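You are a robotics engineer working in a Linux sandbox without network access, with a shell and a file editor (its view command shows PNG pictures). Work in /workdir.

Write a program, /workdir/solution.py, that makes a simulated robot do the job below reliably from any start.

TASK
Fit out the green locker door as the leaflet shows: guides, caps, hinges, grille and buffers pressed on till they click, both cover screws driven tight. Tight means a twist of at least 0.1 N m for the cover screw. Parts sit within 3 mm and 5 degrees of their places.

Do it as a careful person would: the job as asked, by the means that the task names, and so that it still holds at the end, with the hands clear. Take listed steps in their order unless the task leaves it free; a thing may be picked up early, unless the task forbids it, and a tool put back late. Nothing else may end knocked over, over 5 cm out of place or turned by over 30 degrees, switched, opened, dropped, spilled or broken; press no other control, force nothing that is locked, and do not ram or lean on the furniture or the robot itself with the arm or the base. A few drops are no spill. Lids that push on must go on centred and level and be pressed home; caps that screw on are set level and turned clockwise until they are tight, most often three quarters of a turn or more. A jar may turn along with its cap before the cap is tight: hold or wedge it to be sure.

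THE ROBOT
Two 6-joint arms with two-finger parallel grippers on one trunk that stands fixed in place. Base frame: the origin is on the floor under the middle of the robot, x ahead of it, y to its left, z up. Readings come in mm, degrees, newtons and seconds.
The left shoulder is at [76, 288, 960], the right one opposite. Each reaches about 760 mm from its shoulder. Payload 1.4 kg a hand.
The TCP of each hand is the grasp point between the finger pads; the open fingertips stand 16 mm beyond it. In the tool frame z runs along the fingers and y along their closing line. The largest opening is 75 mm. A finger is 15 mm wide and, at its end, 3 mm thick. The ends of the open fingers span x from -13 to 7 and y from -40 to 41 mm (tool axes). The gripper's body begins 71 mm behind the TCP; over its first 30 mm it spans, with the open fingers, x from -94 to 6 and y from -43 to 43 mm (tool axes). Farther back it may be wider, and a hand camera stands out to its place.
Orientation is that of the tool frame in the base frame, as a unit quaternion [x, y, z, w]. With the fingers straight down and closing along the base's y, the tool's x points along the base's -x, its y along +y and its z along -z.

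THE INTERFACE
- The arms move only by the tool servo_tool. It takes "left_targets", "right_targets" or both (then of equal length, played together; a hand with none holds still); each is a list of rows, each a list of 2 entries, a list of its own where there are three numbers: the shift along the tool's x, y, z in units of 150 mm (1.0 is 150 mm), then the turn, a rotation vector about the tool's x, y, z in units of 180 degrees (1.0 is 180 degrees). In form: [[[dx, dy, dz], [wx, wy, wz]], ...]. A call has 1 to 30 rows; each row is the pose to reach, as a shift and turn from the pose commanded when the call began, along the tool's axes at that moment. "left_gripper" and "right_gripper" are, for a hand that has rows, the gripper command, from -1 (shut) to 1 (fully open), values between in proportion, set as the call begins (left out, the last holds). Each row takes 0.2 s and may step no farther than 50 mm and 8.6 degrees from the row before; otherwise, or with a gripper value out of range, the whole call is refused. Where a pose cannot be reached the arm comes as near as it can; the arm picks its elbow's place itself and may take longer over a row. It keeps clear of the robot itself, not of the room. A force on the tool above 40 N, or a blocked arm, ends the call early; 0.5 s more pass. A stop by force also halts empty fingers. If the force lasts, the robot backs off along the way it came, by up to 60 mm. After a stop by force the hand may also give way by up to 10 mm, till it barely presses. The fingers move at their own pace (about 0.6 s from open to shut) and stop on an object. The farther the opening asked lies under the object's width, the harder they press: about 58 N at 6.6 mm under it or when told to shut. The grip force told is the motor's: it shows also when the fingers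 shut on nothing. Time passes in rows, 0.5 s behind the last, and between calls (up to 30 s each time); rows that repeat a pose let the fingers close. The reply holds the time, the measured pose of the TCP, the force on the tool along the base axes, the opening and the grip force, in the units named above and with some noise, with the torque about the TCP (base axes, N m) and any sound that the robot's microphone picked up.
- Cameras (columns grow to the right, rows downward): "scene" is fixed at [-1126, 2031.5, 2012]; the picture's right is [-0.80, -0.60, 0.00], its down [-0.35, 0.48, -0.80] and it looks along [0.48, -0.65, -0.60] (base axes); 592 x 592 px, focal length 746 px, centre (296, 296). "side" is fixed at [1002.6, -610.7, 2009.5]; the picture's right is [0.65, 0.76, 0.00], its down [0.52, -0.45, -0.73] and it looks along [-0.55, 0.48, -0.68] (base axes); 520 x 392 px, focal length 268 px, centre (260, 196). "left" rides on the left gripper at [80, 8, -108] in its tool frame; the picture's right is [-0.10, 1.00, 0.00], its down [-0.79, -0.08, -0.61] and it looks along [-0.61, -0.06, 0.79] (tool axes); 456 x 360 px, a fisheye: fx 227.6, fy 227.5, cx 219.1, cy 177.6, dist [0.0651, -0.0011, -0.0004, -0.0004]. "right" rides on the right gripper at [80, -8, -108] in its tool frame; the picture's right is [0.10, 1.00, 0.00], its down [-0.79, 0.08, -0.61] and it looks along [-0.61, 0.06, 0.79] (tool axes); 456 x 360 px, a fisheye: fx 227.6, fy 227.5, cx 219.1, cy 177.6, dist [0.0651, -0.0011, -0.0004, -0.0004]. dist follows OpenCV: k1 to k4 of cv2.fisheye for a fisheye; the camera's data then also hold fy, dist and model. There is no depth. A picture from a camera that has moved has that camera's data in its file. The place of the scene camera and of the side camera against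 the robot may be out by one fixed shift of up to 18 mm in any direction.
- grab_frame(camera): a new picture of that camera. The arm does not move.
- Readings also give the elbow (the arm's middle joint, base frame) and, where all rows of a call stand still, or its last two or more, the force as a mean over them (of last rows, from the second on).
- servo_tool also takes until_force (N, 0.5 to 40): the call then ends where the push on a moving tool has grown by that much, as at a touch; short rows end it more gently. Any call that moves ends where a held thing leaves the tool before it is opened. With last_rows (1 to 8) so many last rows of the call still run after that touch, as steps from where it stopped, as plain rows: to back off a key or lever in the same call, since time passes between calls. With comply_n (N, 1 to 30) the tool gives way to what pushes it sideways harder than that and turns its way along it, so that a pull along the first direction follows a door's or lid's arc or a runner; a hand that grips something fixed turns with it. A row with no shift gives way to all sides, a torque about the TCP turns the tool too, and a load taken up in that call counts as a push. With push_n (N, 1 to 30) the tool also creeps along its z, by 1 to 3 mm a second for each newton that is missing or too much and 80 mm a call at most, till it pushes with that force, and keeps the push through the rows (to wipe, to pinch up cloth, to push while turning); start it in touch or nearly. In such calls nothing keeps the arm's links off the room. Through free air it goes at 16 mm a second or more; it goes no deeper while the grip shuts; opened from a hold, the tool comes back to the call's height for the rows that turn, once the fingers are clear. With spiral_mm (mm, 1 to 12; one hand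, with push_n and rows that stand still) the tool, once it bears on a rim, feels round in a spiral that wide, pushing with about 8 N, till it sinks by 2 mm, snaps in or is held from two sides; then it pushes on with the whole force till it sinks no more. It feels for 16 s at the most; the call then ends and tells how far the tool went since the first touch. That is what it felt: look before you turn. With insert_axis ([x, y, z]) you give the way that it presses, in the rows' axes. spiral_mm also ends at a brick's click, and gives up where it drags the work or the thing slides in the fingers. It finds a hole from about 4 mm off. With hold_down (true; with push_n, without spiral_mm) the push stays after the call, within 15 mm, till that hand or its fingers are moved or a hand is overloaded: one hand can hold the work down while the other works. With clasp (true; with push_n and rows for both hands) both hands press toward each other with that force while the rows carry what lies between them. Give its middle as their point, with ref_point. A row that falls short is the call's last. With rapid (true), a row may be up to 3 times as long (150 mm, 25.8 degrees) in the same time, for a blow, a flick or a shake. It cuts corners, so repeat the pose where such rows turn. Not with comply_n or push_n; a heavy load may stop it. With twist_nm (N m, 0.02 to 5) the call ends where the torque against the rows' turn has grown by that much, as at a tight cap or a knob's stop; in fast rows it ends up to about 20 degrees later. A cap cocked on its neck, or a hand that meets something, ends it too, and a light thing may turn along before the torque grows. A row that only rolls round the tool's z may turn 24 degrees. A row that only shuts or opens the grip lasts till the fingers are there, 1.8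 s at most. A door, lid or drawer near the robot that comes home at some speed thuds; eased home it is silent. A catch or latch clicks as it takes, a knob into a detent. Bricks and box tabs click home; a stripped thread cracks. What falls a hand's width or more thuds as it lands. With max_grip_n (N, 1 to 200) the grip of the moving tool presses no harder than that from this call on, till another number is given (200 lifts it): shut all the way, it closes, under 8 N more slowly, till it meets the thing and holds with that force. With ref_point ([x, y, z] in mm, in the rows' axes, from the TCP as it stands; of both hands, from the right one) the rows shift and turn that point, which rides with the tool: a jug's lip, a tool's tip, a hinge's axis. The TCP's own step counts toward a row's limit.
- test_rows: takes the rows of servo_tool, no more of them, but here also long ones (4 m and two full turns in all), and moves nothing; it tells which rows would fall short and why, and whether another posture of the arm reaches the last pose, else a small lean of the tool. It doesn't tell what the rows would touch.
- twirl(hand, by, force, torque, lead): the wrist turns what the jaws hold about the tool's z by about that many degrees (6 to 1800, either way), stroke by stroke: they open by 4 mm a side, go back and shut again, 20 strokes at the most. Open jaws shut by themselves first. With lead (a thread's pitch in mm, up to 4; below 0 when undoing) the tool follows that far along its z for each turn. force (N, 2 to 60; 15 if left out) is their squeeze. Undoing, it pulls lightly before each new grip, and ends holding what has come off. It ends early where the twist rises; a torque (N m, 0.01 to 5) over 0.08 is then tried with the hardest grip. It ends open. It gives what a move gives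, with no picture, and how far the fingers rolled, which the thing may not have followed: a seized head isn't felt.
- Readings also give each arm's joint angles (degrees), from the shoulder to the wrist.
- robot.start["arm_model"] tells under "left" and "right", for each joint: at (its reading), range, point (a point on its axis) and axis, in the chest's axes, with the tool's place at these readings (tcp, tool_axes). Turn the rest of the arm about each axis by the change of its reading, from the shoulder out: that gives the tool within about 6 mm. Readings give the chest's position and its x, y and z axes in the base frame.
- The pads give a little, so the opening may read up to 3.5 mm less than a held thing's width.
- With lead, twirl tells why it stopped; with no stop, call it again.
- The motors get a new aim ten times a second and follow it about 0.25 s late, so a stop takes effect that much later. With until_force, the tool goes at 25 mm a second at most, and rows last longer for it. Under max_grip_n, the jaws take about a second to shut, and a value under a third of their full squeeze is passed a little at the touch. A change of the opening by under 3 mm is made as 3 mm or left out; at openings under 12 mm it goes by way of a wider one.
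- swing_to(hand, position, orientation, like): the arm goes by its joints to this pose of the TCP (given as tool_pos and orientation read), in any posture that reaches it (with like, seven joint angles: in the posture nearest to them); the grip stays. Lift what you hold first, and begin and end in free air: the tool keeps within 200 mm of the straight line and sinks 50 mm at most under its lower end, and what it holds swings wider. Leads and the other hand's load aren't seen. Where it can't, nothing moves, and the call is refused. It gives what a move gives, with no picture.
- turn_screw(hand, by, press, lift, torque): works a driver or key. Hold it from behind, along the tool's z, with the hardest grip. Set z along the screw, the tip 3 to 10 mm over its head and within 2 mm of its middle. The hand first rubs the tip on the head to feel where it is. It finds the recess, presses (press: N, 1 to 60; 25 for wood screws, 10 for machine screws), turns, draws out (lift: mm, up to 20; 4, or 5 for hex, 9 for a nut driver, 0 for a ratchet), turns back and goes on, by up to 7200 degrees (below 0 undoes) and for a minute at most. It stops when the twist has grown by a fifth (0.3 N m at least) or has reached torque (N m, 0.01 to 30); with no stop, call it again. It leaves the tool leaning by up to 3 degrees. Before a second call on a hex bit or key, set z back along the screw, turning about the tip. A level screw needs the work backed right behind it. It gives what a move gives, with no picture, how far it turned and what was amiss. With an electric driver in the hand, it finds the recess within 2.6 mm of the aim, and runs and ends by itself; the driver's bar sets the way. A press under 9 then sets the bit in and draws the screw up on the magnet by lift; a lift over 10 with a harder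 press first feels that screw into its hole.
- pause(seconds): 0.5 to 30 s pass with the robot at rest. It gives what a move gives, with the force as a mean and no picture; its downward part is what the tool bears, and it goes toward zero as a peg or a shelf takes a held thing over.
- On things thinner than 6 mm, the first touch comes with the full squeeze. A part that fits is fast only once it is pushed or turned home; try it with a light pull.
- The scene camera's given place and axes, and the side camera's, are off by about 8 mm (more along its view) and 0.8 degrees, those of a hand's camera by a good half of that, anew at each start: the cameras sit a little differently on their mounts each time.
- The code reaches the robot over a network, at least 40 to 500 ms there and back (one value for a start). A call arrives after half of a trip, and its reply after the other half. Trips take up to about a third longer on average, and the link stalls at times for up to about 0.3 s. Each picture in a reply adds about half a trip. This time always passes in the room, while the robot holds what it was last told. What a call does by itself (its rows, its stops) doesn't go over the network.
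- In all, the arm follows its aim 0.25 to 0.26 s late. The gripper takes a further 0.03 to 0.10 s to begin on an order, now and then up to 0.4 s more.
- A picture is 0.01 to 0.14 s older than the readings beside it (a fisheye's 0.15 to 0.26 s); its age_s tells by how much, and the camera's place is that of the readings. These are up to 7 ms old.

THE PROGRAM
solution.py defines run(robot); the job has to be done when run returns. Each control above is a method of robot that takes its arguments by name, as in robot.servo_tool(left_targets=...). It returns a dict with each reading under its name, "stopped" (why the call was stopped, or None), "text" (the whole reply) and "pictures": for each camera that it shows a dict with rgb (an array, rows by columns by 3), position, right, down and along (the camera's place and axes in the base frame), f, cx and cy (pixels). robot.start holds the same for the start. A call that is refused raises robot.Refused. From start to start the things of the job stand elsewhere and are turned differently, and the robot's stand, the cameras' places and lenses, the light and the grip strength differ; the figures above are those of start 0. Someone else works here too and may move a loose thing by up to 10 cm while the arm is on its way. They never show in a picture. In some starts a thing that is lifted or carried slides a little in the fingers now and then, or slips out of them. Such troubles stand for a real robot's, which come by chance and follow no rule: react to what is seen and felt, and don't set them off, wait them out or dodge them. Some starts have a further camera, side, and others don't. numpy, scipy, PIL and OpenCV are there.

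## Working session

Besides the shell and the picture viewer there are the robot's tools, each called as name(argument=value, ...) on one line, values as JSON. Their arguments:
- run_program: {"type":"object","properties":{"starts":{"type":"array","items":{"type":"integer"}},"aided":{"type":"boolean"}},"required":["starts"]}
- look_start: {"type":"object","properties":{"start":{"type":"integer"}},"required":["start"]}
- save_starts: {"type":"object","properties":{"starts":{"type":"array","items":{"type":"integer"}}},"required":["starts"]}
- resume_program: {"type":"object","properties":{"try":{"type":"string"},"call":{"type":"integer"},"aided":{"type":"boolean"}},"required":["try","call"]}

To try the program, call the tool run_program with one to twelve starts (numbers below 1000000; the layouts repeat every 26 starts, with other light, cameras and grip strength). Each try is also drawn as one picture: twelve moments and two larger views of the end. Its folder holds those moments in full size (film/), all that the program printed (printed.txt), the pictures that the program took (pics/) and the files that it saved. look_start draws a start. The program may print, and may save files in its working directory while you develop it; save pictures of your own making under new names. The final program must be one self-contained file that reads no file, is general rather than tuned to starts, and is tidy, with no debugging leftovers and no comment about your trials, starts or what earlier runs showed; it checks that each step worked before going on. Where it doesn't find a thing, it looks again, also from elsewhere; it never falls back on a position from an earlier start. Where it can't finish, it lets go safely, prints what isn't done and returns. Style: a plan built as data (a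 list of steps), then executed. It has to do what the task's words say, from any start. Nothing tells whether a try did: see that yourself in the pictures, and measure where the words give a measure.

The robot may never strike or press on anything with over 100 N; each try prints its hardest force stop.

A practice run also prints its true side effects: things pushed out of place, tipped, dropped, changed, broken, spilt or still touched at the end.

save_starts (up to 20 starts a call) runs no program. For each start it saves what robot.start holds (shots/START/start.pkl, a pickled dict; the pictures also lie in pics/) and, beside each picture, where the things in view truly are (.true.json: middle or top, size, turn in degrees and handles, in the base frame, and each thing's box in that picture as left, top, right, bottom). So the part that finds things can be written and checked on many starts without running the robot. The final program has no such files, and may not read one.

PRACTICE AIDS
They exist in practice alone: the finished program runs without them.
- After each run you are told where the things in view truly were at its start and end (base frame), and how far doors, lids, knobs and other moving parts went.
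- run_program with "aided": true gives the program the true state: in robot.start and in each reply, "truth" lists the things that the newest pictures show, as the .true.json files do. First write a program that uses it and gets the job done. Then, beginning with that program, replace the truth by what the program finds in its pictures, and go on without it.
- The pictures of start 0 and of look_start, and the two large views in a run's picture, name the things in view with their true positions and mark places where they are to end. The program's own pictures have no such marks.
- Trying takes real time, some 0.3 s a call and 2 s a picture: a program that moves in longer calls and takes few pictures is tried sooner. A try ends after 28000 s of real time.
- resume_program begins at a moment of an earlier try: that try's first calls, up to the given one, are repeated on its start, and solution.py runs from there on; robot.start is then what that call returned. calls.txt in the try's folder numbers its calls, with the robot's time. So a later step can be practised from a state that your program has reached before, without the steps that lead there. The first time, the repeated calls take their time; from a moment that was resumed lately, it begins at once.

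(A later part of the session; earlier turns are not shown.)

```bash
cd /workdir; for s in 208 211; do echo == $s; sed -n '/^# 13 /,/^# 14 /p' runs/049_start$s/trace.txt | grep -B9 -A14 MISHAP | cut -c1-140 | sed 's/  */ /g; s/\[ /[/g'; done;  sed -n '/^# 14 /,/^# 15 /p' runs/049_start231/trace.txt | grep -B9 -A3 MISHAP | cut -c1-140 | sed 's/  */ /g; s/\[ /[/g'
```

```text
== 208
 stroke 2190.0 1 [-2.2 -0.6 -0.9 -0.6 0.7 3.6]
1437.3 r 7 {} [-54.3 69.5 54.7] F [8.4 5.3 -1.1] Mz -0.07 gap 22.4 0.1 
1438.2 r 1 {} [-54.6 69. 54.2] F [10.1 6.5 -0.9] Mz -0.04 gap 22.4 0.1 
1439.0 r 1 {} [-53.1 69.8 56.5] F [0.1 1.4 -1.1] Mz 0.01 gap 22.4 0.0 
1439.9 r 1 {} [-56. 67.8 54.5] F [9.2 5.7 0.1] Mz 0.03 gap 22.4 0.3 
1440.9 r 1 {} [-54.2 69.1 57. ] F [-5.9 -3.4 -0.1] Mz 0.03 gap 22.4 0.1 
 eased [0.8 1. 2. 0.6 0. 0.5] 
1442.4 r 3 {'gripper': -1.0} [-54.7 68.1 57.7] F [0.7 1.2 0.8] Mz 0.02 gap 0.0 41.1 
1443.8 r 3 {'gripper': -0.41} [-56.2 67.3 56.3] F [5.2 2.8 1.7] Mz 0.04 gap 21.9 0.1 
 MISHAP the fingers did not meet what they were shut on
1446.1 r 8 {} [-57.6 66.1 75.5] F [7.2 5. -1.4] Mz -0.01 gap 21.9 0.0 
1447.7 r 4 {'gripper': -0.41} [-54.4 68.8 70.4] F [-1.8 -0.9 1.6] Mz 0.06 gap 21.9 0.1 
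 look [-0.1 -0.6 -0.1 -0. -0. -0. ] ok 0.77
 heads 9/1.14/0.94 5/1.05/0.49 4/0.89/0.24 2/0.74/0.11
 pic 68 call 792
1449.3 r 1 {} [-54.2 68.3 69.5] F [0.7 -0.1 2.3] Mz 0.07 gap 21.9 0.1 
1450.2 r 1 {} [-55. 67.8 66.4] F [-7.8 -6.4 1.6] Mz 0.05 gap 21.9 0.0 
1451.0 r 1 {} [-54.2 68.5 65.9] F [-9.6 -7. 0.5] Mz 0.03 gap 21.9 0.0 
1451.9 r 1 {} [-54.7 68.4 65.3] F [-0.5 0.2 3.5] Mz 0.06 gap 21.9 0.0 
1452.8 r 1 {} [-55.6 67.7 62.1] F [-0.8 -0.5 2.1] Mz 0.0 gap 21.9 0.1 
1453.7 r 1 {} [-56.4 67.2 59.9] F [2.6 0.7 2. ] Mz 0.05 gap 21.9 0.1 
1454.5 r 1 {} [-55.3 68. 58.6] F [-8.9 -6.3 0.9] Mz 0.03 gap 21.9 0.0 
1455.4 r 1 {} [-55.5 67.8 57.5] F [1.9 1.6 2.3] Mz 0.03 gap 21.9 0.1 
1456.5 r 1 {} [-54.8 68.2 57.1] F [-0.4 -0.8 3.7] Mz 0.01 gap 21.9 0.0 
== 211
1966.9 l 26 {'twist_nm': 0.17} [-55.2 68.3 56.2] F [12.3 -5.5 2.9] Mz -0.1 gap 8.6 54.3 stopped in row 9 (left hand): the torque grew by 
1968.9 l 3 {'gripper': -0.41} [-55.2 68.2 56.1] F [0. 0.1 -0.5] Mz -0.01 gap 21.6 0.0 
 stroke 2212.5 1 [-0.3 0.2 1.1 -0.1 0.2 0.7]
1972.1 l 12 {} [-56.9 69.3 54.5] F [8. -5.1 -2.4] Mz -0.09 gap 21.6 0.1 
1973.1 l 1 {} [-56.8 69.3 54.6] F [-0.1 0.6 -2.1] Mz -0.08 gap 21.6 0.0 
1974.2 l 1 {} [-54.9 68.2 55.9] F [-5.8 3.8 -0.9] Mz -0.01 gap 21.6 0.0 
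 eased [0.1 0.1 0.9 0.2 0.1 1.3] 
1975.8 l 3 {'gripper': -1.0} [-53.5 68.1 58.4] F [-8.8 4.9 1.1] Mz 0.0 gap 0.0 42.3 
1977.3 l 3 {'gripper': -0.41} [-53.9 68.3 55.8] F [6. -4.3 0. ] Mz -0.01 gap 22.0 0.2 
 MISHAP the fingers did not meet what they were shut on
1979.8 l 8 {} [-53.3 68.3 81.1] F [0.3 -1.2 -4.6] Mz -0.01 gap 22.0 0.1 
1981.4 l 4 {'gripper': -0.41} [-54.8 67.7 71.9] F [-9.5 4.5 1.1] Mz 0.02 gap 22.0 0.0 
 look [-0.7 0.3 -0.2 -0. 0. -0. ] ok 0.76
 heads 11/0.75/1.14 6/0.77/0.48 4/0.62/0.36 1/0.33/0.15
 pic 74 call 953
1983.2 l 1 {} [-54.8 67.9 71. ] F [-0.1 -1.7 2.7] Mz 0.07 gap 22.0 0.0 
1984.2 l 1 {} [-54.1 67.5 69. ] F [-1. 1.1 2.6] Mz 0.02 gap 22.0 0.1 
1985.1 l 1 {} [-56.7 68.9 64.5] F [3.3 -1.5 1.1] Mz 0.07 gap 22.0 0.1 
1986.1 l 1 {} [-54.8 67.9 65.7] F [-7.6 4.3 0.3] Mz 0.05 gap 22.0 0.1 
1987.1 l 1 {} [-54.5 67.7 65.4] F [0.3 -1.5 2. ] Mz 0.06 gap 22.0 0.2 
1988.1 l 1 {} [-54.6 67.8 63. ] F [0.8 -1.3 1.6] Mz 0.05 gap 22.0 0.0 
1989.1 l 1 {} [-55.4 68.2 60.7] F [1.7 -0.3 2.1] Mz 0.0 gap 22.0 0.0 
1990.1 l 1 {} [-54.7 67.8 59.3] F [-9.8 5.4 0. ] Mz 0.0 gap 22.0 0.1 
1991.0 l 1 {} [-54.3 68.7 58.7] F [-1.2 -1. 2.3] Mz 0.03 gap 22.0 0.0 
2604.7 r 24 {'twist_nm': 0.17} [-54.2 -65.9 54.6] F [10.3 3.8 2.9] Mz -0.24 gap 9.3 51.6 stopped in row 6 (right hand): the torque grew b
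2606.2 r 3 {'gripper': -0.41} [-54.4 -66.5 54.4] F [10.2 3.8 2.5] Mz -0.05 gap 22.4 0.1 
 stroke 2227.5 1 [0.6 1.4 -0.6 0.6 0.3 3.4]
2609.0 r 10 {} [-57.5 -69.4 54.9] F [11.2 4. -2. ] Mz -0.05 gap 22.4 0.1 
2610.0 r 1 {} [-55. -68.4 57. ] F [-6.8 -2.6 -0.3] Mz -0.04 gap 22.4 0.1 
2611.1 r 1 {} [-55.2 -68. 55.7] F [-5.3 -2.7 -0.2] Mz 0.03 gap 22.4 0.1 
 eased [-0.1 -0.1 0.7 -0. 0.2 0.7] 
2612.6 r 3 {'gripper': -1.0} [-52.5 -66.2 57.9] F [-6.5 -4. 1. ] Mz 0.03 gap 0.0 36.3 
2614.2 r 3 {'gripper': -0.41} [-54.6 -66.9 55.8] F [4.3 2.4 0.4] Mz 0.02 gap 22.1 0.0 
 MISHAP the fingers did not meet what they were shut on
2616.5 r 8 {} [-55.5 -67.1 82.1] F [-4.6 -1.7 -1.8] Mz 0.03 gap 22.1 0.1 
2618.1 r 4 {'gripper': -0.41} [-54.7 -67.3 69.4] F [3.7 1.3 1.5] Mz 0.07 gap 22.1 0.1 
 look [0.4 -0.7 -0.1 -0. 0. -0. ] ok 0.69
```

```bash
cd /workdir; wc -l src/*.py; cat src/70_survey.py
```

```text
   261 src/10_geometry.py
   116 src/20_models.py
   100 src/25_kinds.py
   229 src/30_vision.py
    76 src/40_kinematics.py
   257 src/50_arm.py
   159 src/60_bench.py
   468 src/64_finding.py
   345 src/66_routes.py
   234 src/70_survey.py
   206 src/74_handling.py
   378 src/76_fitting.py
    74 src/80_plan.py
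     3 src/99_debug.py
  2906 total


# ---------------------------------------------------------------- the bench

# Poses of the left hand, mirrored for the right: place, heading, lean, opening.
# The first views are given in the robot's frame, the others in the kit's.
FIRST_VIEWS = [((440, 130, 970), -20, 30, 75), ((430, -20, 950), -60, 28, 45), ((500, 30, 940), -30, 38, 75),
               ((520, 250, 980), -10, 35, 75), ((350, -100, 990), -55, 25, 75)]
DOOR_VIEWS = [((-130, 0, 110), -85, 15, 30), ((-70, 120, 100), 25, 20, 50),
              ((-120, 130, 90), -40, -10, 10), ((-10, 90, 80), -80, 35, 75), ((60, 70, 90), -15, 35, 75)]
BOARD_VIEWS = [((60, 250, 110), 0, 30, 75), ((50, 420, 110), 5, 30, 75), ((-30, 400, 130), 0, 8, 75),
               ((-30, 250, 130), -5, 8, 75), ((-170, 90, 130), -15, 0, 75), ((-175, 250, 130), -5, 0, 75),
               ((-175, 400, 130), 0, 0, 75)]
IN_SIGHT = np.array([(5, 0, 45), (45, 0, 40), (5, 0, 90), (60, 0, 80), (10, 0, 150), (90, 0, 130), (10, 0, 230)])
DETOURS = [np.array([0, -lift, lift * tuck, 0, 0, 0]) for lift in range(0, 44, 4) for tuck in (0, 0.5)]


@dataclass
class Load:
    """A part in a hand: its pose in the tool's frame, the doubt about that, and the width between the pads."""
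    part: Part
    pose: np.ndarray
    doubt: np.ndarray
    width: float
    hold: int | None = None


class Bench:
    """Both arms, what they have seen of the kit, and how they get about over it."""

    def __init__(self, robot):
        self.robot = robot
        self.arms = [Arm(robot, hand) for hand in HANDS]
        self.parts, self.ground, self.berth = [], GROUND, 0

    def bodies(self, *without):
        """The parts that lie or sit somewhere."""
        without += tuple(arm.load.part for arm in self.arms if arm.load)
        return [part.body for part in self.parts if part not in without]

    def headroom(self, arm, room, tools, *gaps):
        """How far a hand and its load could sink from these poses, less the berth for a thing that is not yet found."""
        points = [finger_points(np.r_[TIP_POINTS, SHANK_POINTS], *gaps), BODY_POINTS]
        if arm.load:
            points.append(carry(arm.load.pose, arm.load.part.kind.skin))
        return room.loose.clearance(carry(tools, np.concatenate(points))) - self.berth

    def overhead(self, arm, room, pose, *gaps):
        """The pose raised till the hand is well clear, as far as the arm reaches."""
        poses = np.array([shifted(pose, rise * Z) for rise in range(0, 84, 4)])
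        wanted = np.ceil((14 - self.headroom(arm, room, pose, *gaps)) / 4)
        return poses[int(np.clip(wanted, 0, max(0, np.cumprod(arm.reach(poses)[1] > 0.3).sum() - 1)))]

    def cross(self, arm, room, joints, opening=None, **options):
        """Rise, and swing to these joint readings on a way that clears the room."""
        gaps = arm.gap, arm.gap if opening is None else opening
        above = self.overhead(arm, room, arm.pose, *gaps)
        if above[2, 3] > arm.pose[2, 3] + 1:
            arm.glide(above, 70, still=0)
        best = []
        for detour in DETOURS:
            stops = np.clip([arm.joints + detour, joints + detour], JOINT_LOW, JOINT_HIGH)
            way = np.concatenate([np.linspace(arm.joints, stops[0], 4), np.linspace(*stops, 24), np.linspace(stops[1], joints, 4)])
            tools = np.array([arm.predict(each, 0)[0] for each in way])
            spare = self.headroom(arm, room, tools, *gaps)
            needed = np.min([spare[k] - 4 + 0.2 * np.linalg.norm(tools[:, :3, 3] - tools[k, :3, 3], axis=1) for k in (0, -1)], 0)
            best.append((min(0, (spare - np.minimum(needed, 30)).min()), stops if detour.any() else []))
            if best[-1][0] == 0:
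                break
        log("   way", len(best), "%.0f" % max(best, key=first)[0])  #DBG
        arm.swing(*max(best, key=first)[1], joints, opening=opening, **options)

    def park(self, arm):
        if not arm.parked:
            self.cross(arm, Room(self.bodies()), solve(arm.hand, frame((200, SIDE[arm.hand] * 450, 980), leaning(0, -5)))[0])
            arm.parked = True

    def travel(self, arm, pose, opening=None):
        """Bring a hand down to a pose and to rest there, with the other one out of its way."""
        self.park(self.arms[arm is self.arms[0]])
        room, step = Room(self.bodies()), offset(pose, arm.pose)
        if np.linalg.norm(step[:2]) > 8 or np.linalg.norm(step[3:]) > 5:
            above = self.overhead(arm, room, pose, arm.gap, arm.gap if opening is None else opening)
            if above[2, 3] < pose[2, 3] + 1:
                return self.cross(arm, room, arm.joints_for(pose), opening, still=3)
            self.cross(arm, room, arm.joints_for(above), opening)
        arm.glide(pose, opening=opening, still=3)

    def snap(self, arm):
        reply = self.robot.grab_frame(camera=arm.hand)
        return View(arm, reply["pictures"][arm.hand])

    def locate(self, view, scales=(4, 4, 2, 2, 1, 1)):
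        """Find where the hand truly is from its newest view, and let the arm learn from it."""
        arm, guess = view.arm, view.pose
        held = [(arm.load.part.kind.model, guess @ arm.load.pose)] if arm.load else []
        information, agreement = fit_view(view, LANDMARKS, self.bodies() + held, arm.uncertainty() * 1.5, scales)
        arm.learn(view.pose, information)
        log("   look", offset(view.pose, guess), "ok %.2f" % agreement)  #DBG
        return view

    def look(self, arm):
        return self.locate(self.snap(arm))

    def evidence(self, view, *without):
        return Evidence(view, FURNITURE + self.bodies(*without), self.ground)

    def viewpoint(self, arm, place, heading, lean):
        """The nearest pose to this one, mirrored for a right hand, that the arm reaches with ease."""
        pose = frame(np.multiply(place, (1, SIDE[arm.hand], 1)), leaning(SIDE[arm.hand] * heading, lean))
        outward = unit(arm.outward(pose[:3, 3]))
        poses = [nudged(pose, np.r_[-outward * 3 * k, np.cross(outward, Z) * k]) for k in range(-6, 50)]
        margins = arm.reach(np.array(poses))[1]
        return poses[np.argmin(np.abs(np.arange(-6, 50)) + 100 * np.maximum(5 - margins, 0))]

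    def find_door(self, arm):
        """Find the kit from above, and from there a first guess at the arm's errors."""
        side, views, kit = SIDE[arm.hand], [], None
        for place, heading, lean, opening in FIRST_VIEWS:
            if kit is None:
                arm.swing(solve(arm.hand, frame(np.multiply(place, (1, side, 1)), leaning(side * heading, lean)))[0],
                          opening=opening, still=3)
                views.append(self.snap(arm))
                if len(views) >= 3:
                    fit_mount(arm, views)
                    kit = find_kit(views)
        if kit is None:
            raise Trouble("the door is not in sight")
        arm.base = inverse(kit)
        for view in views * 2:
            arm.forget(view.joints)
            arm.joints, arm.slack, arm.residue = view.joints, view.slack, np.zeros(6)
            view.pose = arm.pose
            self.locate(view, (8, 8, 8, 8, 4, 4, 4, 2, 2, 1, 1))
        return views

    def survey(self):
        """Let each arm learn its errors over the door and look over its side of the board, then find the parts."""
        self.parts, views = [], []
        for arm, other in (self.arms, self.arms[::-1]):
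            self.park(other)
            mine = self.find_door(arm)
            for *pose, opening in DOOR_VIEWS + BOARD_VIEWS:
                arm.swing(arm.joints_for(self.viewpoint(arm, *pose)), opening=opening, still=3)
                mine.append(self.snap(arm))
                if len(mine) == 6:
                    fit_mount(arm, mine)
                self.locate(mine[-1], (8, 8, 4, 4, 4, 2, 2, 1, 1))
            views += mine
        evidence = [self.evidence(view) for view in views]
        self.parts.append(find_leaflet(evidence))
        for each in evidence:
            each.add(self.parts[0].body)
        missing = ["screwdriver"] + [step.name for step in PLAN if step.action == "fit"]
        for part in self.find(evidence, missing):
            missing.remove(part.kind.name)
        for name in missing:
            with contextlib.suppress(Trouble):
                self.search(name)

    def find(self, evidence, names, *area, **options):
        """Add the named parts that the evidence shows to the known ones, with a close look at the doubtful ones."""
        looked, found = [], []

        def closer(spot):
            views = [each.view for each in evidence
                     if np.linalg.norm(each.view.camera[:3, 3] - spot) < 190 and each.view.sees(spot[None])[0]]
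            known = len(views)
            if all(np.linalg.norm(spot - other) > 25 for other in looked):
                looked.append(spot)
                for _ in range(max(1, 2 - known)):
                    views += self.look_at(spot, views)
            return [self.evidence(view) for view in views[known:]]

        for part in find_parts(evidence, names, closer, *area, **options):
            self.parts.append(part)
            found.append(part)
        return found

    def look_at(self, spot, earlier, nearest=0):
        """A view of a spot, as close and steep as can be, and from another side than the earlier views."""
        room, offers = Room(self.bodies()), []
        turns = np.array([frame(turn=leaning(heading, lean)) for heading in range(-150, 151, 15) for lean in range(-24, 50, 8)])
        tools = np.concatenate([frame(spot) @ turns @ frame(-point) for point in IN_SIGHT if point[2] >= nearest])
        for arm in self.arms:
            eyes = (tools @ arm.mount)[:, :3, 3] - spot
            worth = np.sqrt(np.maximum(unit(eyes)[:, 2], 0)) / np.linalg.norm(eyes, axis=1) * (1.0 if arm.parked else 1.2)
            for view in earlier:
                worth *= np.minimum(1, 0.3 + np.linalg.norm(eyes + spot - view.camera[:3, 3], axis=1) / 160)
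            worth *= (reach_cost(arm, tools) < 0.5) & (self.headroom(arm, room, tools, WIDEST) > 20)
            offers.append((worth.max(), arm, tools[worth.argmax()]))
        worth, arm, tool = max(offers, key=first)
        if worth <= 0:
            return []
        self.travel(arm, tool, WIDEST)
        return [self.look(arm)]

    def sweeps(self, spot):
        """Ever wider looks for a thing that was last at this spot, if anywhere: new views, the area that they cover,
        and how plainly the thing has to show."""
        if spot is not None:
            spot, views = np.r_[np.clip(spot[:2], *WORKTOP), FLOOR], []
            for _ in range(3):
                views += self.look_at(spot, views)
            yield views, spot[:2] - 130, spot[:2] + 130, 0.9
            yield [view for side in (X, Y, -X, -Y) for view in self.look_at(spot + 85 * side, [], 80)], spot[:2] - 190, spot[:2] + 190, 0.85
        for shift, turn, plain in (((20, -60, -15), 25, 0.8), ((-10, 50, -15), -25, 0.6)):
            views = []
            for arm in self.arms:
                for place, heading, lean, _ in DOOR_VIEWS[-2:] + BOARD_VIEWS:
                    self.travel(arm, self.viewpoint(arm, np.add(place, shift), heading + turn, lean), WIDEST)
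                    views.append(self.look(arm))
            yield views, *WORKTOP, plain

    def search(self, name, lost=None):
        """Find a loose part anew, first around the place where it was lost."""
        others, evidence = [part for part in self.parts if part is not lost], []
        self.parts, self.ground = list(others), Ground(part.body for part in others if part.fitted)
        self.berth = max(0, 0.8 * KINDS[name].girth + 0.2 * KINDS[name].model.radius - 10)
        try:
            for views, low, high, plain in self.sweeps(lost and lost.centre):
                evidence = evidence[-12:] + [self.evidence(view) for view in views]
                keep(self, name, lost, [each.view for each in evidence], low, high, plain)  #DBG
                fallen = lost and find_fallen(lost, evidence)
                found = [fallen] if fallen and fallen.plainness > plain - 0.15 else []
                log("  fallen", fallen and (fallen.centre.round(), fallen.info, round(fallen.plainness, 2)))  #DBG
                if evidence and not (found and fallen.kind.big and fallen.plainness > 1.1):
                    found = self.find(evidence, [name], low, high, plain=plain) or found
                if found:
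                    self.parts, found[0].seen_close = others + found, True
                    return found[0]
        finally:
            self.berth = 0
        raise Trouble(f"a {name} is nowhere to be seen")
```

```bash
cd /workdir; cat src/74_handling.py
```

```text
# ---------------------------------------------------------------- handling parts

HOVER = 28.0
STUCK = 10.5
SLIDE = np.diag([5, 0.8, 5, 3, 15, 3.0]) ** 2


def upward(tool):
    """The way up that keeps the pads in their planes."""
    return unit(Z - tool[:3, 1] * tool[2, 1])


def squeezed(kind, pose, width):
    """The pose of a part in the tool's frame once the pads, this far apart, have squared it."""
    lines = [(angle_between(line, Y), line, carry(pose @ turn, centre))
             for centre, axis, across, *_ in kind.pinches if abs(across - width) < 2
             for turn in kind.symmetry for line in np.outer(BOTH, (pose @ turn)[:3, :3] @ axis)]
    angle, line, centre = min(lines, key=first, default=(90, None, None))
    return nudged(pose, np.r_[0, -centre[1], 0, rotvec(turn_onto(line, Y))], centre) if angle < 50 else pose


class Handler(Bench):
    """Takes parts up, carries them and lays them down."""

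    attempt, shaken = None, False

    def vantage(self, arm, room, part, tool):
        """A pose over the tool's from which the camera has a clear view of a part, and not too flat a one."""
        heights = HOVER + np.array([0, 15, 35, 60])
        poses = np.array([shifted(tool, height * upward(tool)) for height in heights])
        points = carry(part.pose, part.kind.skin[::4])[:, None]
        rays = (poses @ arm.mount)[:, None, None, :3, 3] - points
        clear = (room.exact.clearance(points + rays * np.linspace(0.02, 1, 50)[:, None]) > -1).mean(1)
        steep = np.minimum(unit(rays)[..., 2].mean((1, 2)) / 0.4, 1)
        return poses[np.argmax(clear * steep - heights / 300 - (arm.reach(poses)[1] < 0.5))]

    def recheck(self, arm, part):
        """Look at a part from where the hand is, and make sure that it lies as it was thought to.

        A look along a long part tells little about its place in that direction."""
        evidence = [self.evidence(self.look(arm), part)]
        seen = refined(part.kind, part.pose, evidence, (2, 2, 1, 1), part.level, 0.3)
        twins = [] if part.seen_close else [refined(part.kind, pose, evidence, (2, 1, 1), False, 0.3) for pose in part.kind.twins(seen.pose)]
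        part.sure = (seen.sharpness > 0.5 and within(part.kind.apart(seen.pose, part.pose), 4, 8)
                     and all(twin.score < 1.05 * seen.score for twin in twins))
        log("  recheck", part.sure, seen.info, part.kind.apart(seen.pose, part.pose), *[twin.info for twin in twins])  #DBG
        show(self, evidence[0].view, seen, "re")  #DBG
        if not part.sure:
            raise Mishap(f"the {part.kind.name} does not lie as it did")
        along = part.pose[:3, 1] * bool(len(part.kind.eyes))
        part.pose = shifted(seen.pose, 0.75 * along * (along @ (part.centre - seen.centre)))

    def take(self, arm, part, tool, width, hold=None):
        """Come down on a part, shut the fingers on it and lift it. Without a planned hold, any width will do."""
        room, grip, up = Room(self.bodies(part)), inverse(part.pose) @ tool, upward(tool)
        opening, self.attempt = width + 6 if hold is None else room.opening(tool, width), tool
        self.travel(arm, self.vantage(arm, room, part, tool), opening)
        self.recheck(arm, part)
        tool = part.pose @ grip
        arm.glide(shifted(tool, 7 * up), 40)
        if arm.ease_to(tool, up=up) > 3:
            raise Mishap(f"the hand touched something above the {part.kind.name}")
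        if arm.force[2] > TOUCH or room.for_tips(tool, width, reliefs=[room.exact])[0] < 1.5:
            arm.push(1.5, 4)
        part.sure = False
        arm.wait(4, opening=0)
        if arm.gap < 2.5:
            self.withdraw(arm, opening)
            raise Mishap(f"the fingers missed the {part.kind.name}")
        miss, axes = inverse(tool) @ arm.pose, arm.pose[:3, :3]
        doubt = np.diag([0, 0, 0, 1.5, 3, 1.5]) ** 2
        doubt[:3, :3] = axes.T @ np.diag([1.3, 1.3, 0.6]) ** 2 @ axes * np.outer((1, 0.4, 1), (1, 0.4, 1))
        arm.load = Load(part, inverse(grip @ frame(miss[:3, 3] * (1, 0, 1), rotvec(miss) * Y)), doubt, arm.gap + part.kind.give, hold)
        if hold is None or abs(arm.load.width - width) > 2:
            arm.load.pose, arm.load.doubt, arm.load.hold = squeezed(part.kind, arm.load.pose, arm.load.width), 6 * doubt, None
        part.fitted, part.host, arm.clicked = False, None, False
        with contextlib.suppress(Mishap):
            arm.glide(shifted(arm.pose, HOVER * Z), 40, still=0)
            part.sure = arm.force[2] > -STUCK
        if not part.sure:
            self.shaken = True
            self.withdraw(arm, opening)
            raise Mishap(f"the {part.kind.name} did not come up with the hand")
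        self.attempt = None

    def shove(self, arm, part, tool, stroke, wipes):
        """Come down beside a part and push it along, or wipe over it where there is no room beside it."""
        self.attempt, before = tool, part.centre
        self.travel(arm, self.vantage(arm, Room(self.bodies(part)), part, tool), 0)
        self.recheck(arm, part)
        tool, part.sure = shifted(tool, (part.centre - before) * (1, 1, 0)), False
        arm.glide(shifted(tool, 7 * Z), 40)
        arm.ease_to(tool)
        if wipes:
            arm.push(2, 5)
            arm.wipe(shifted(arm.pose, stroke))
        else:
            arm.glide(shifted(arm.pose, stroke), 20)
        part.pose = shifted(part.pose, stroke - 5 * unit(stroke))
        arm.rise(HOVER * Z - 4 * unit(stroke))

    def withdraw(self, arm, opening):
        arm.load = None
        arm.wait(3, opening=opening)
        arm.rise(HOVER * upward(arm.pose))

    def release(self, arm):
        arm.load.part.pose, arm.load.part.fitted = arm.pose @ arm.load.pose, arm.clicked
        self.withdraw(arm, Room(self.bodies()).opening(arm.pose, arm.load.width))

    def find_load(self, view):
        """Find how the part sits in the fingers; it may have slid. False if the picture does not show that."""
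        load, evidence = view.arm.load, self.evidence(view)
        kind, guess = load.part.kind, view.pose @ load.pose
        spread = lever(carry(guess, kind.model.middle) - carry(view.pose, 7 * Z), view.pose[:3, :3])

        def fitted(pose, doubt, scales):
            return judged(kind, fit_body(kind.model, pose, [view], lambda _: evidence.bodies, spread @ doubt @ spread.T, scales), [evidence])

        steady, slid = fitted(guess, load.doubt, (2, 2, 1, 1)), fitted(guess, SLIDE, (8, 4, 4, 2, 2, 1, 1))
        if kind.faint:
            swung = [nudged(guess, np.r_[0, 0, 0, swing * view.pose[:3, 1]], carry(guess, kind.pinches[0].centre)) for swing in (-36, -18, 18, 36)]
            slid = ranked([slid] + [fitted(pose, SLIDE / 4, (2, 2, 1, 1)) for pose in swung])[0]
        plainer = slid.score > steady.score and slid.sharpness > steady.sharpness + 0.4
        best = slid if plainer or slid.score > 1.15 * steady.score + (2 if kind.faint else 3) else steady
        log("  inhand", best is slid, steady.info, offset(steady.pose, guess), slid.info, offset(slid.pose, guess))  #DBG
        show(self, view, best, "in")  #DBG
        if best.sharpness > 0.3:
            load.pose = inverse(view.pose) @ best.pose
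        return best.sharpness > 0.3

    def reachable(self, arm, room, pose):
        """This pose if the hand can bring its load there as it holds it now, or else for a screw one that leans a little, or None."""
        closing, width = (pose @ inverse(arm.load.pose))[:3, 1], arm.load.width
        for lean in (0, 3, -3, 6, -6, 9, -9) if arm.load.part.kind.faint else (0,):
            aim = nudged(pose, np.r_[0, 0, 0, lean * closing])
            tool = aim @ inverse(arm.load.pose)
            log("  reachable %d %.1f %.1f %.1f" % (lean, arm.reach(tool)[1], room.for_tips(tool, width, reliefs=[room.close])[0], room.for_rest(tool, width)))  #DBG
            if arm.reach(tool)[1] > -0.5 and room.for_tips(tool, width, reliefs=[room.close])[0] > -2 and room.for_rest(tool, width) > -1:
                return aim
        return None

    def hover(self, arm, room, pose, height):
        """Hold the load this high over a pose and look at both. Gives the view and the pose to aim at.

        The route is dropped if the load sits badly for it."""
        self.travel(arm, shifted(pose, height * Z) @ inverse(arm.load.pose))
        self.check_grip(arm)
        view = self.look(arm)
        aim = self.reachable(arm, room, pose) if self.find_load(view) or arm.load.part.kind.faint else None
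        if aim is None and arm.load.hold is not None:
            arm.load.hold, self.attempt = None, pose @ inverse(arm.load.pose)
            raise Mishap(f"the {arm.load.part.kind.name} sits badly in the fingers")
        return view, pose if aim is None else aim

    def check_grip(self, arm):
        if arm.gap < 1.5:
            part, pose, arm.load, self.shaken = arm.load.part, arm.pose @ arm.load.pose, None, True
            part.pose, part.sure = GROUND.laid(part.kind, pose, carry(pose, part.kind.centre)), False
            raise Mishap(f"the {part.kind.name} slipped out")

    def lay_down(self, arm, room, pose):
        """Leave the load on the ground at about this pose."""
        part = arm.load.part
        self.hover(arm, room, pose, 12 - min(0, room.exact.clearance(carry(pose, part.kind.skin))))
        tool = pose @ inverse(arm.load.pose)
        sink = min(room.exact.clearance(carry(pose, part.kind.skin)), room.for_tips(tool, arm.load.width, reliefs=[room.exact])[0])
        arm.glide(shifted(tool, (5 - sink) * Z), 30)
        arm.ease_to(shifted(tool, (-0.7 - sink) * Z))
        self.release(arm)
        part.pose, part.level = GROUND.rested(part.kind, part.pose), True

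    def back_off(self):
        """After a mishap, note what has been lost and rise from whatever was touched."""
        for arm in self.arms:
            with contextlib.suppress(Mishap):
                if not arm.parked:
                    if arm.load:
                        arm.wait(3)
                        self.check_grip(arm)
                    if arm.load and arm.clicked:
                        self.release(arm)
                    arm.rise(offset(self.overhead(arm, Room(self.bodies()), arm.pose, arm.gap), arm.pose)[:3])

    def persist(self, action, *arguments):
        """Do something, and begin it again after a mishap."""
        for _ in range(3):
            try:
                return action(*arguments)
            except (Mishap, ValueError):
                log("  MISHAP", sys.exception(), *traceback.format_exception(sys.exception()) if isinstance(sys.exception(), ValueError) else ())  #DBG
                self.back_off()
        return action(*arguments)

    @contextlib.contextmanager
    def pinching(self, arm, width, opening):
        """Shut the fingers on a fixed thing of about this width, and open them again whatever happens."""
        try:
            arm.wait(3, opening=0)
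            if abs(arm.gap + 0.8 - width) > 3:
                raise Mishap("the fingers did not meet what they were shut on")
            yield
        finally:
            arm.wait(3, opening=opening)
```

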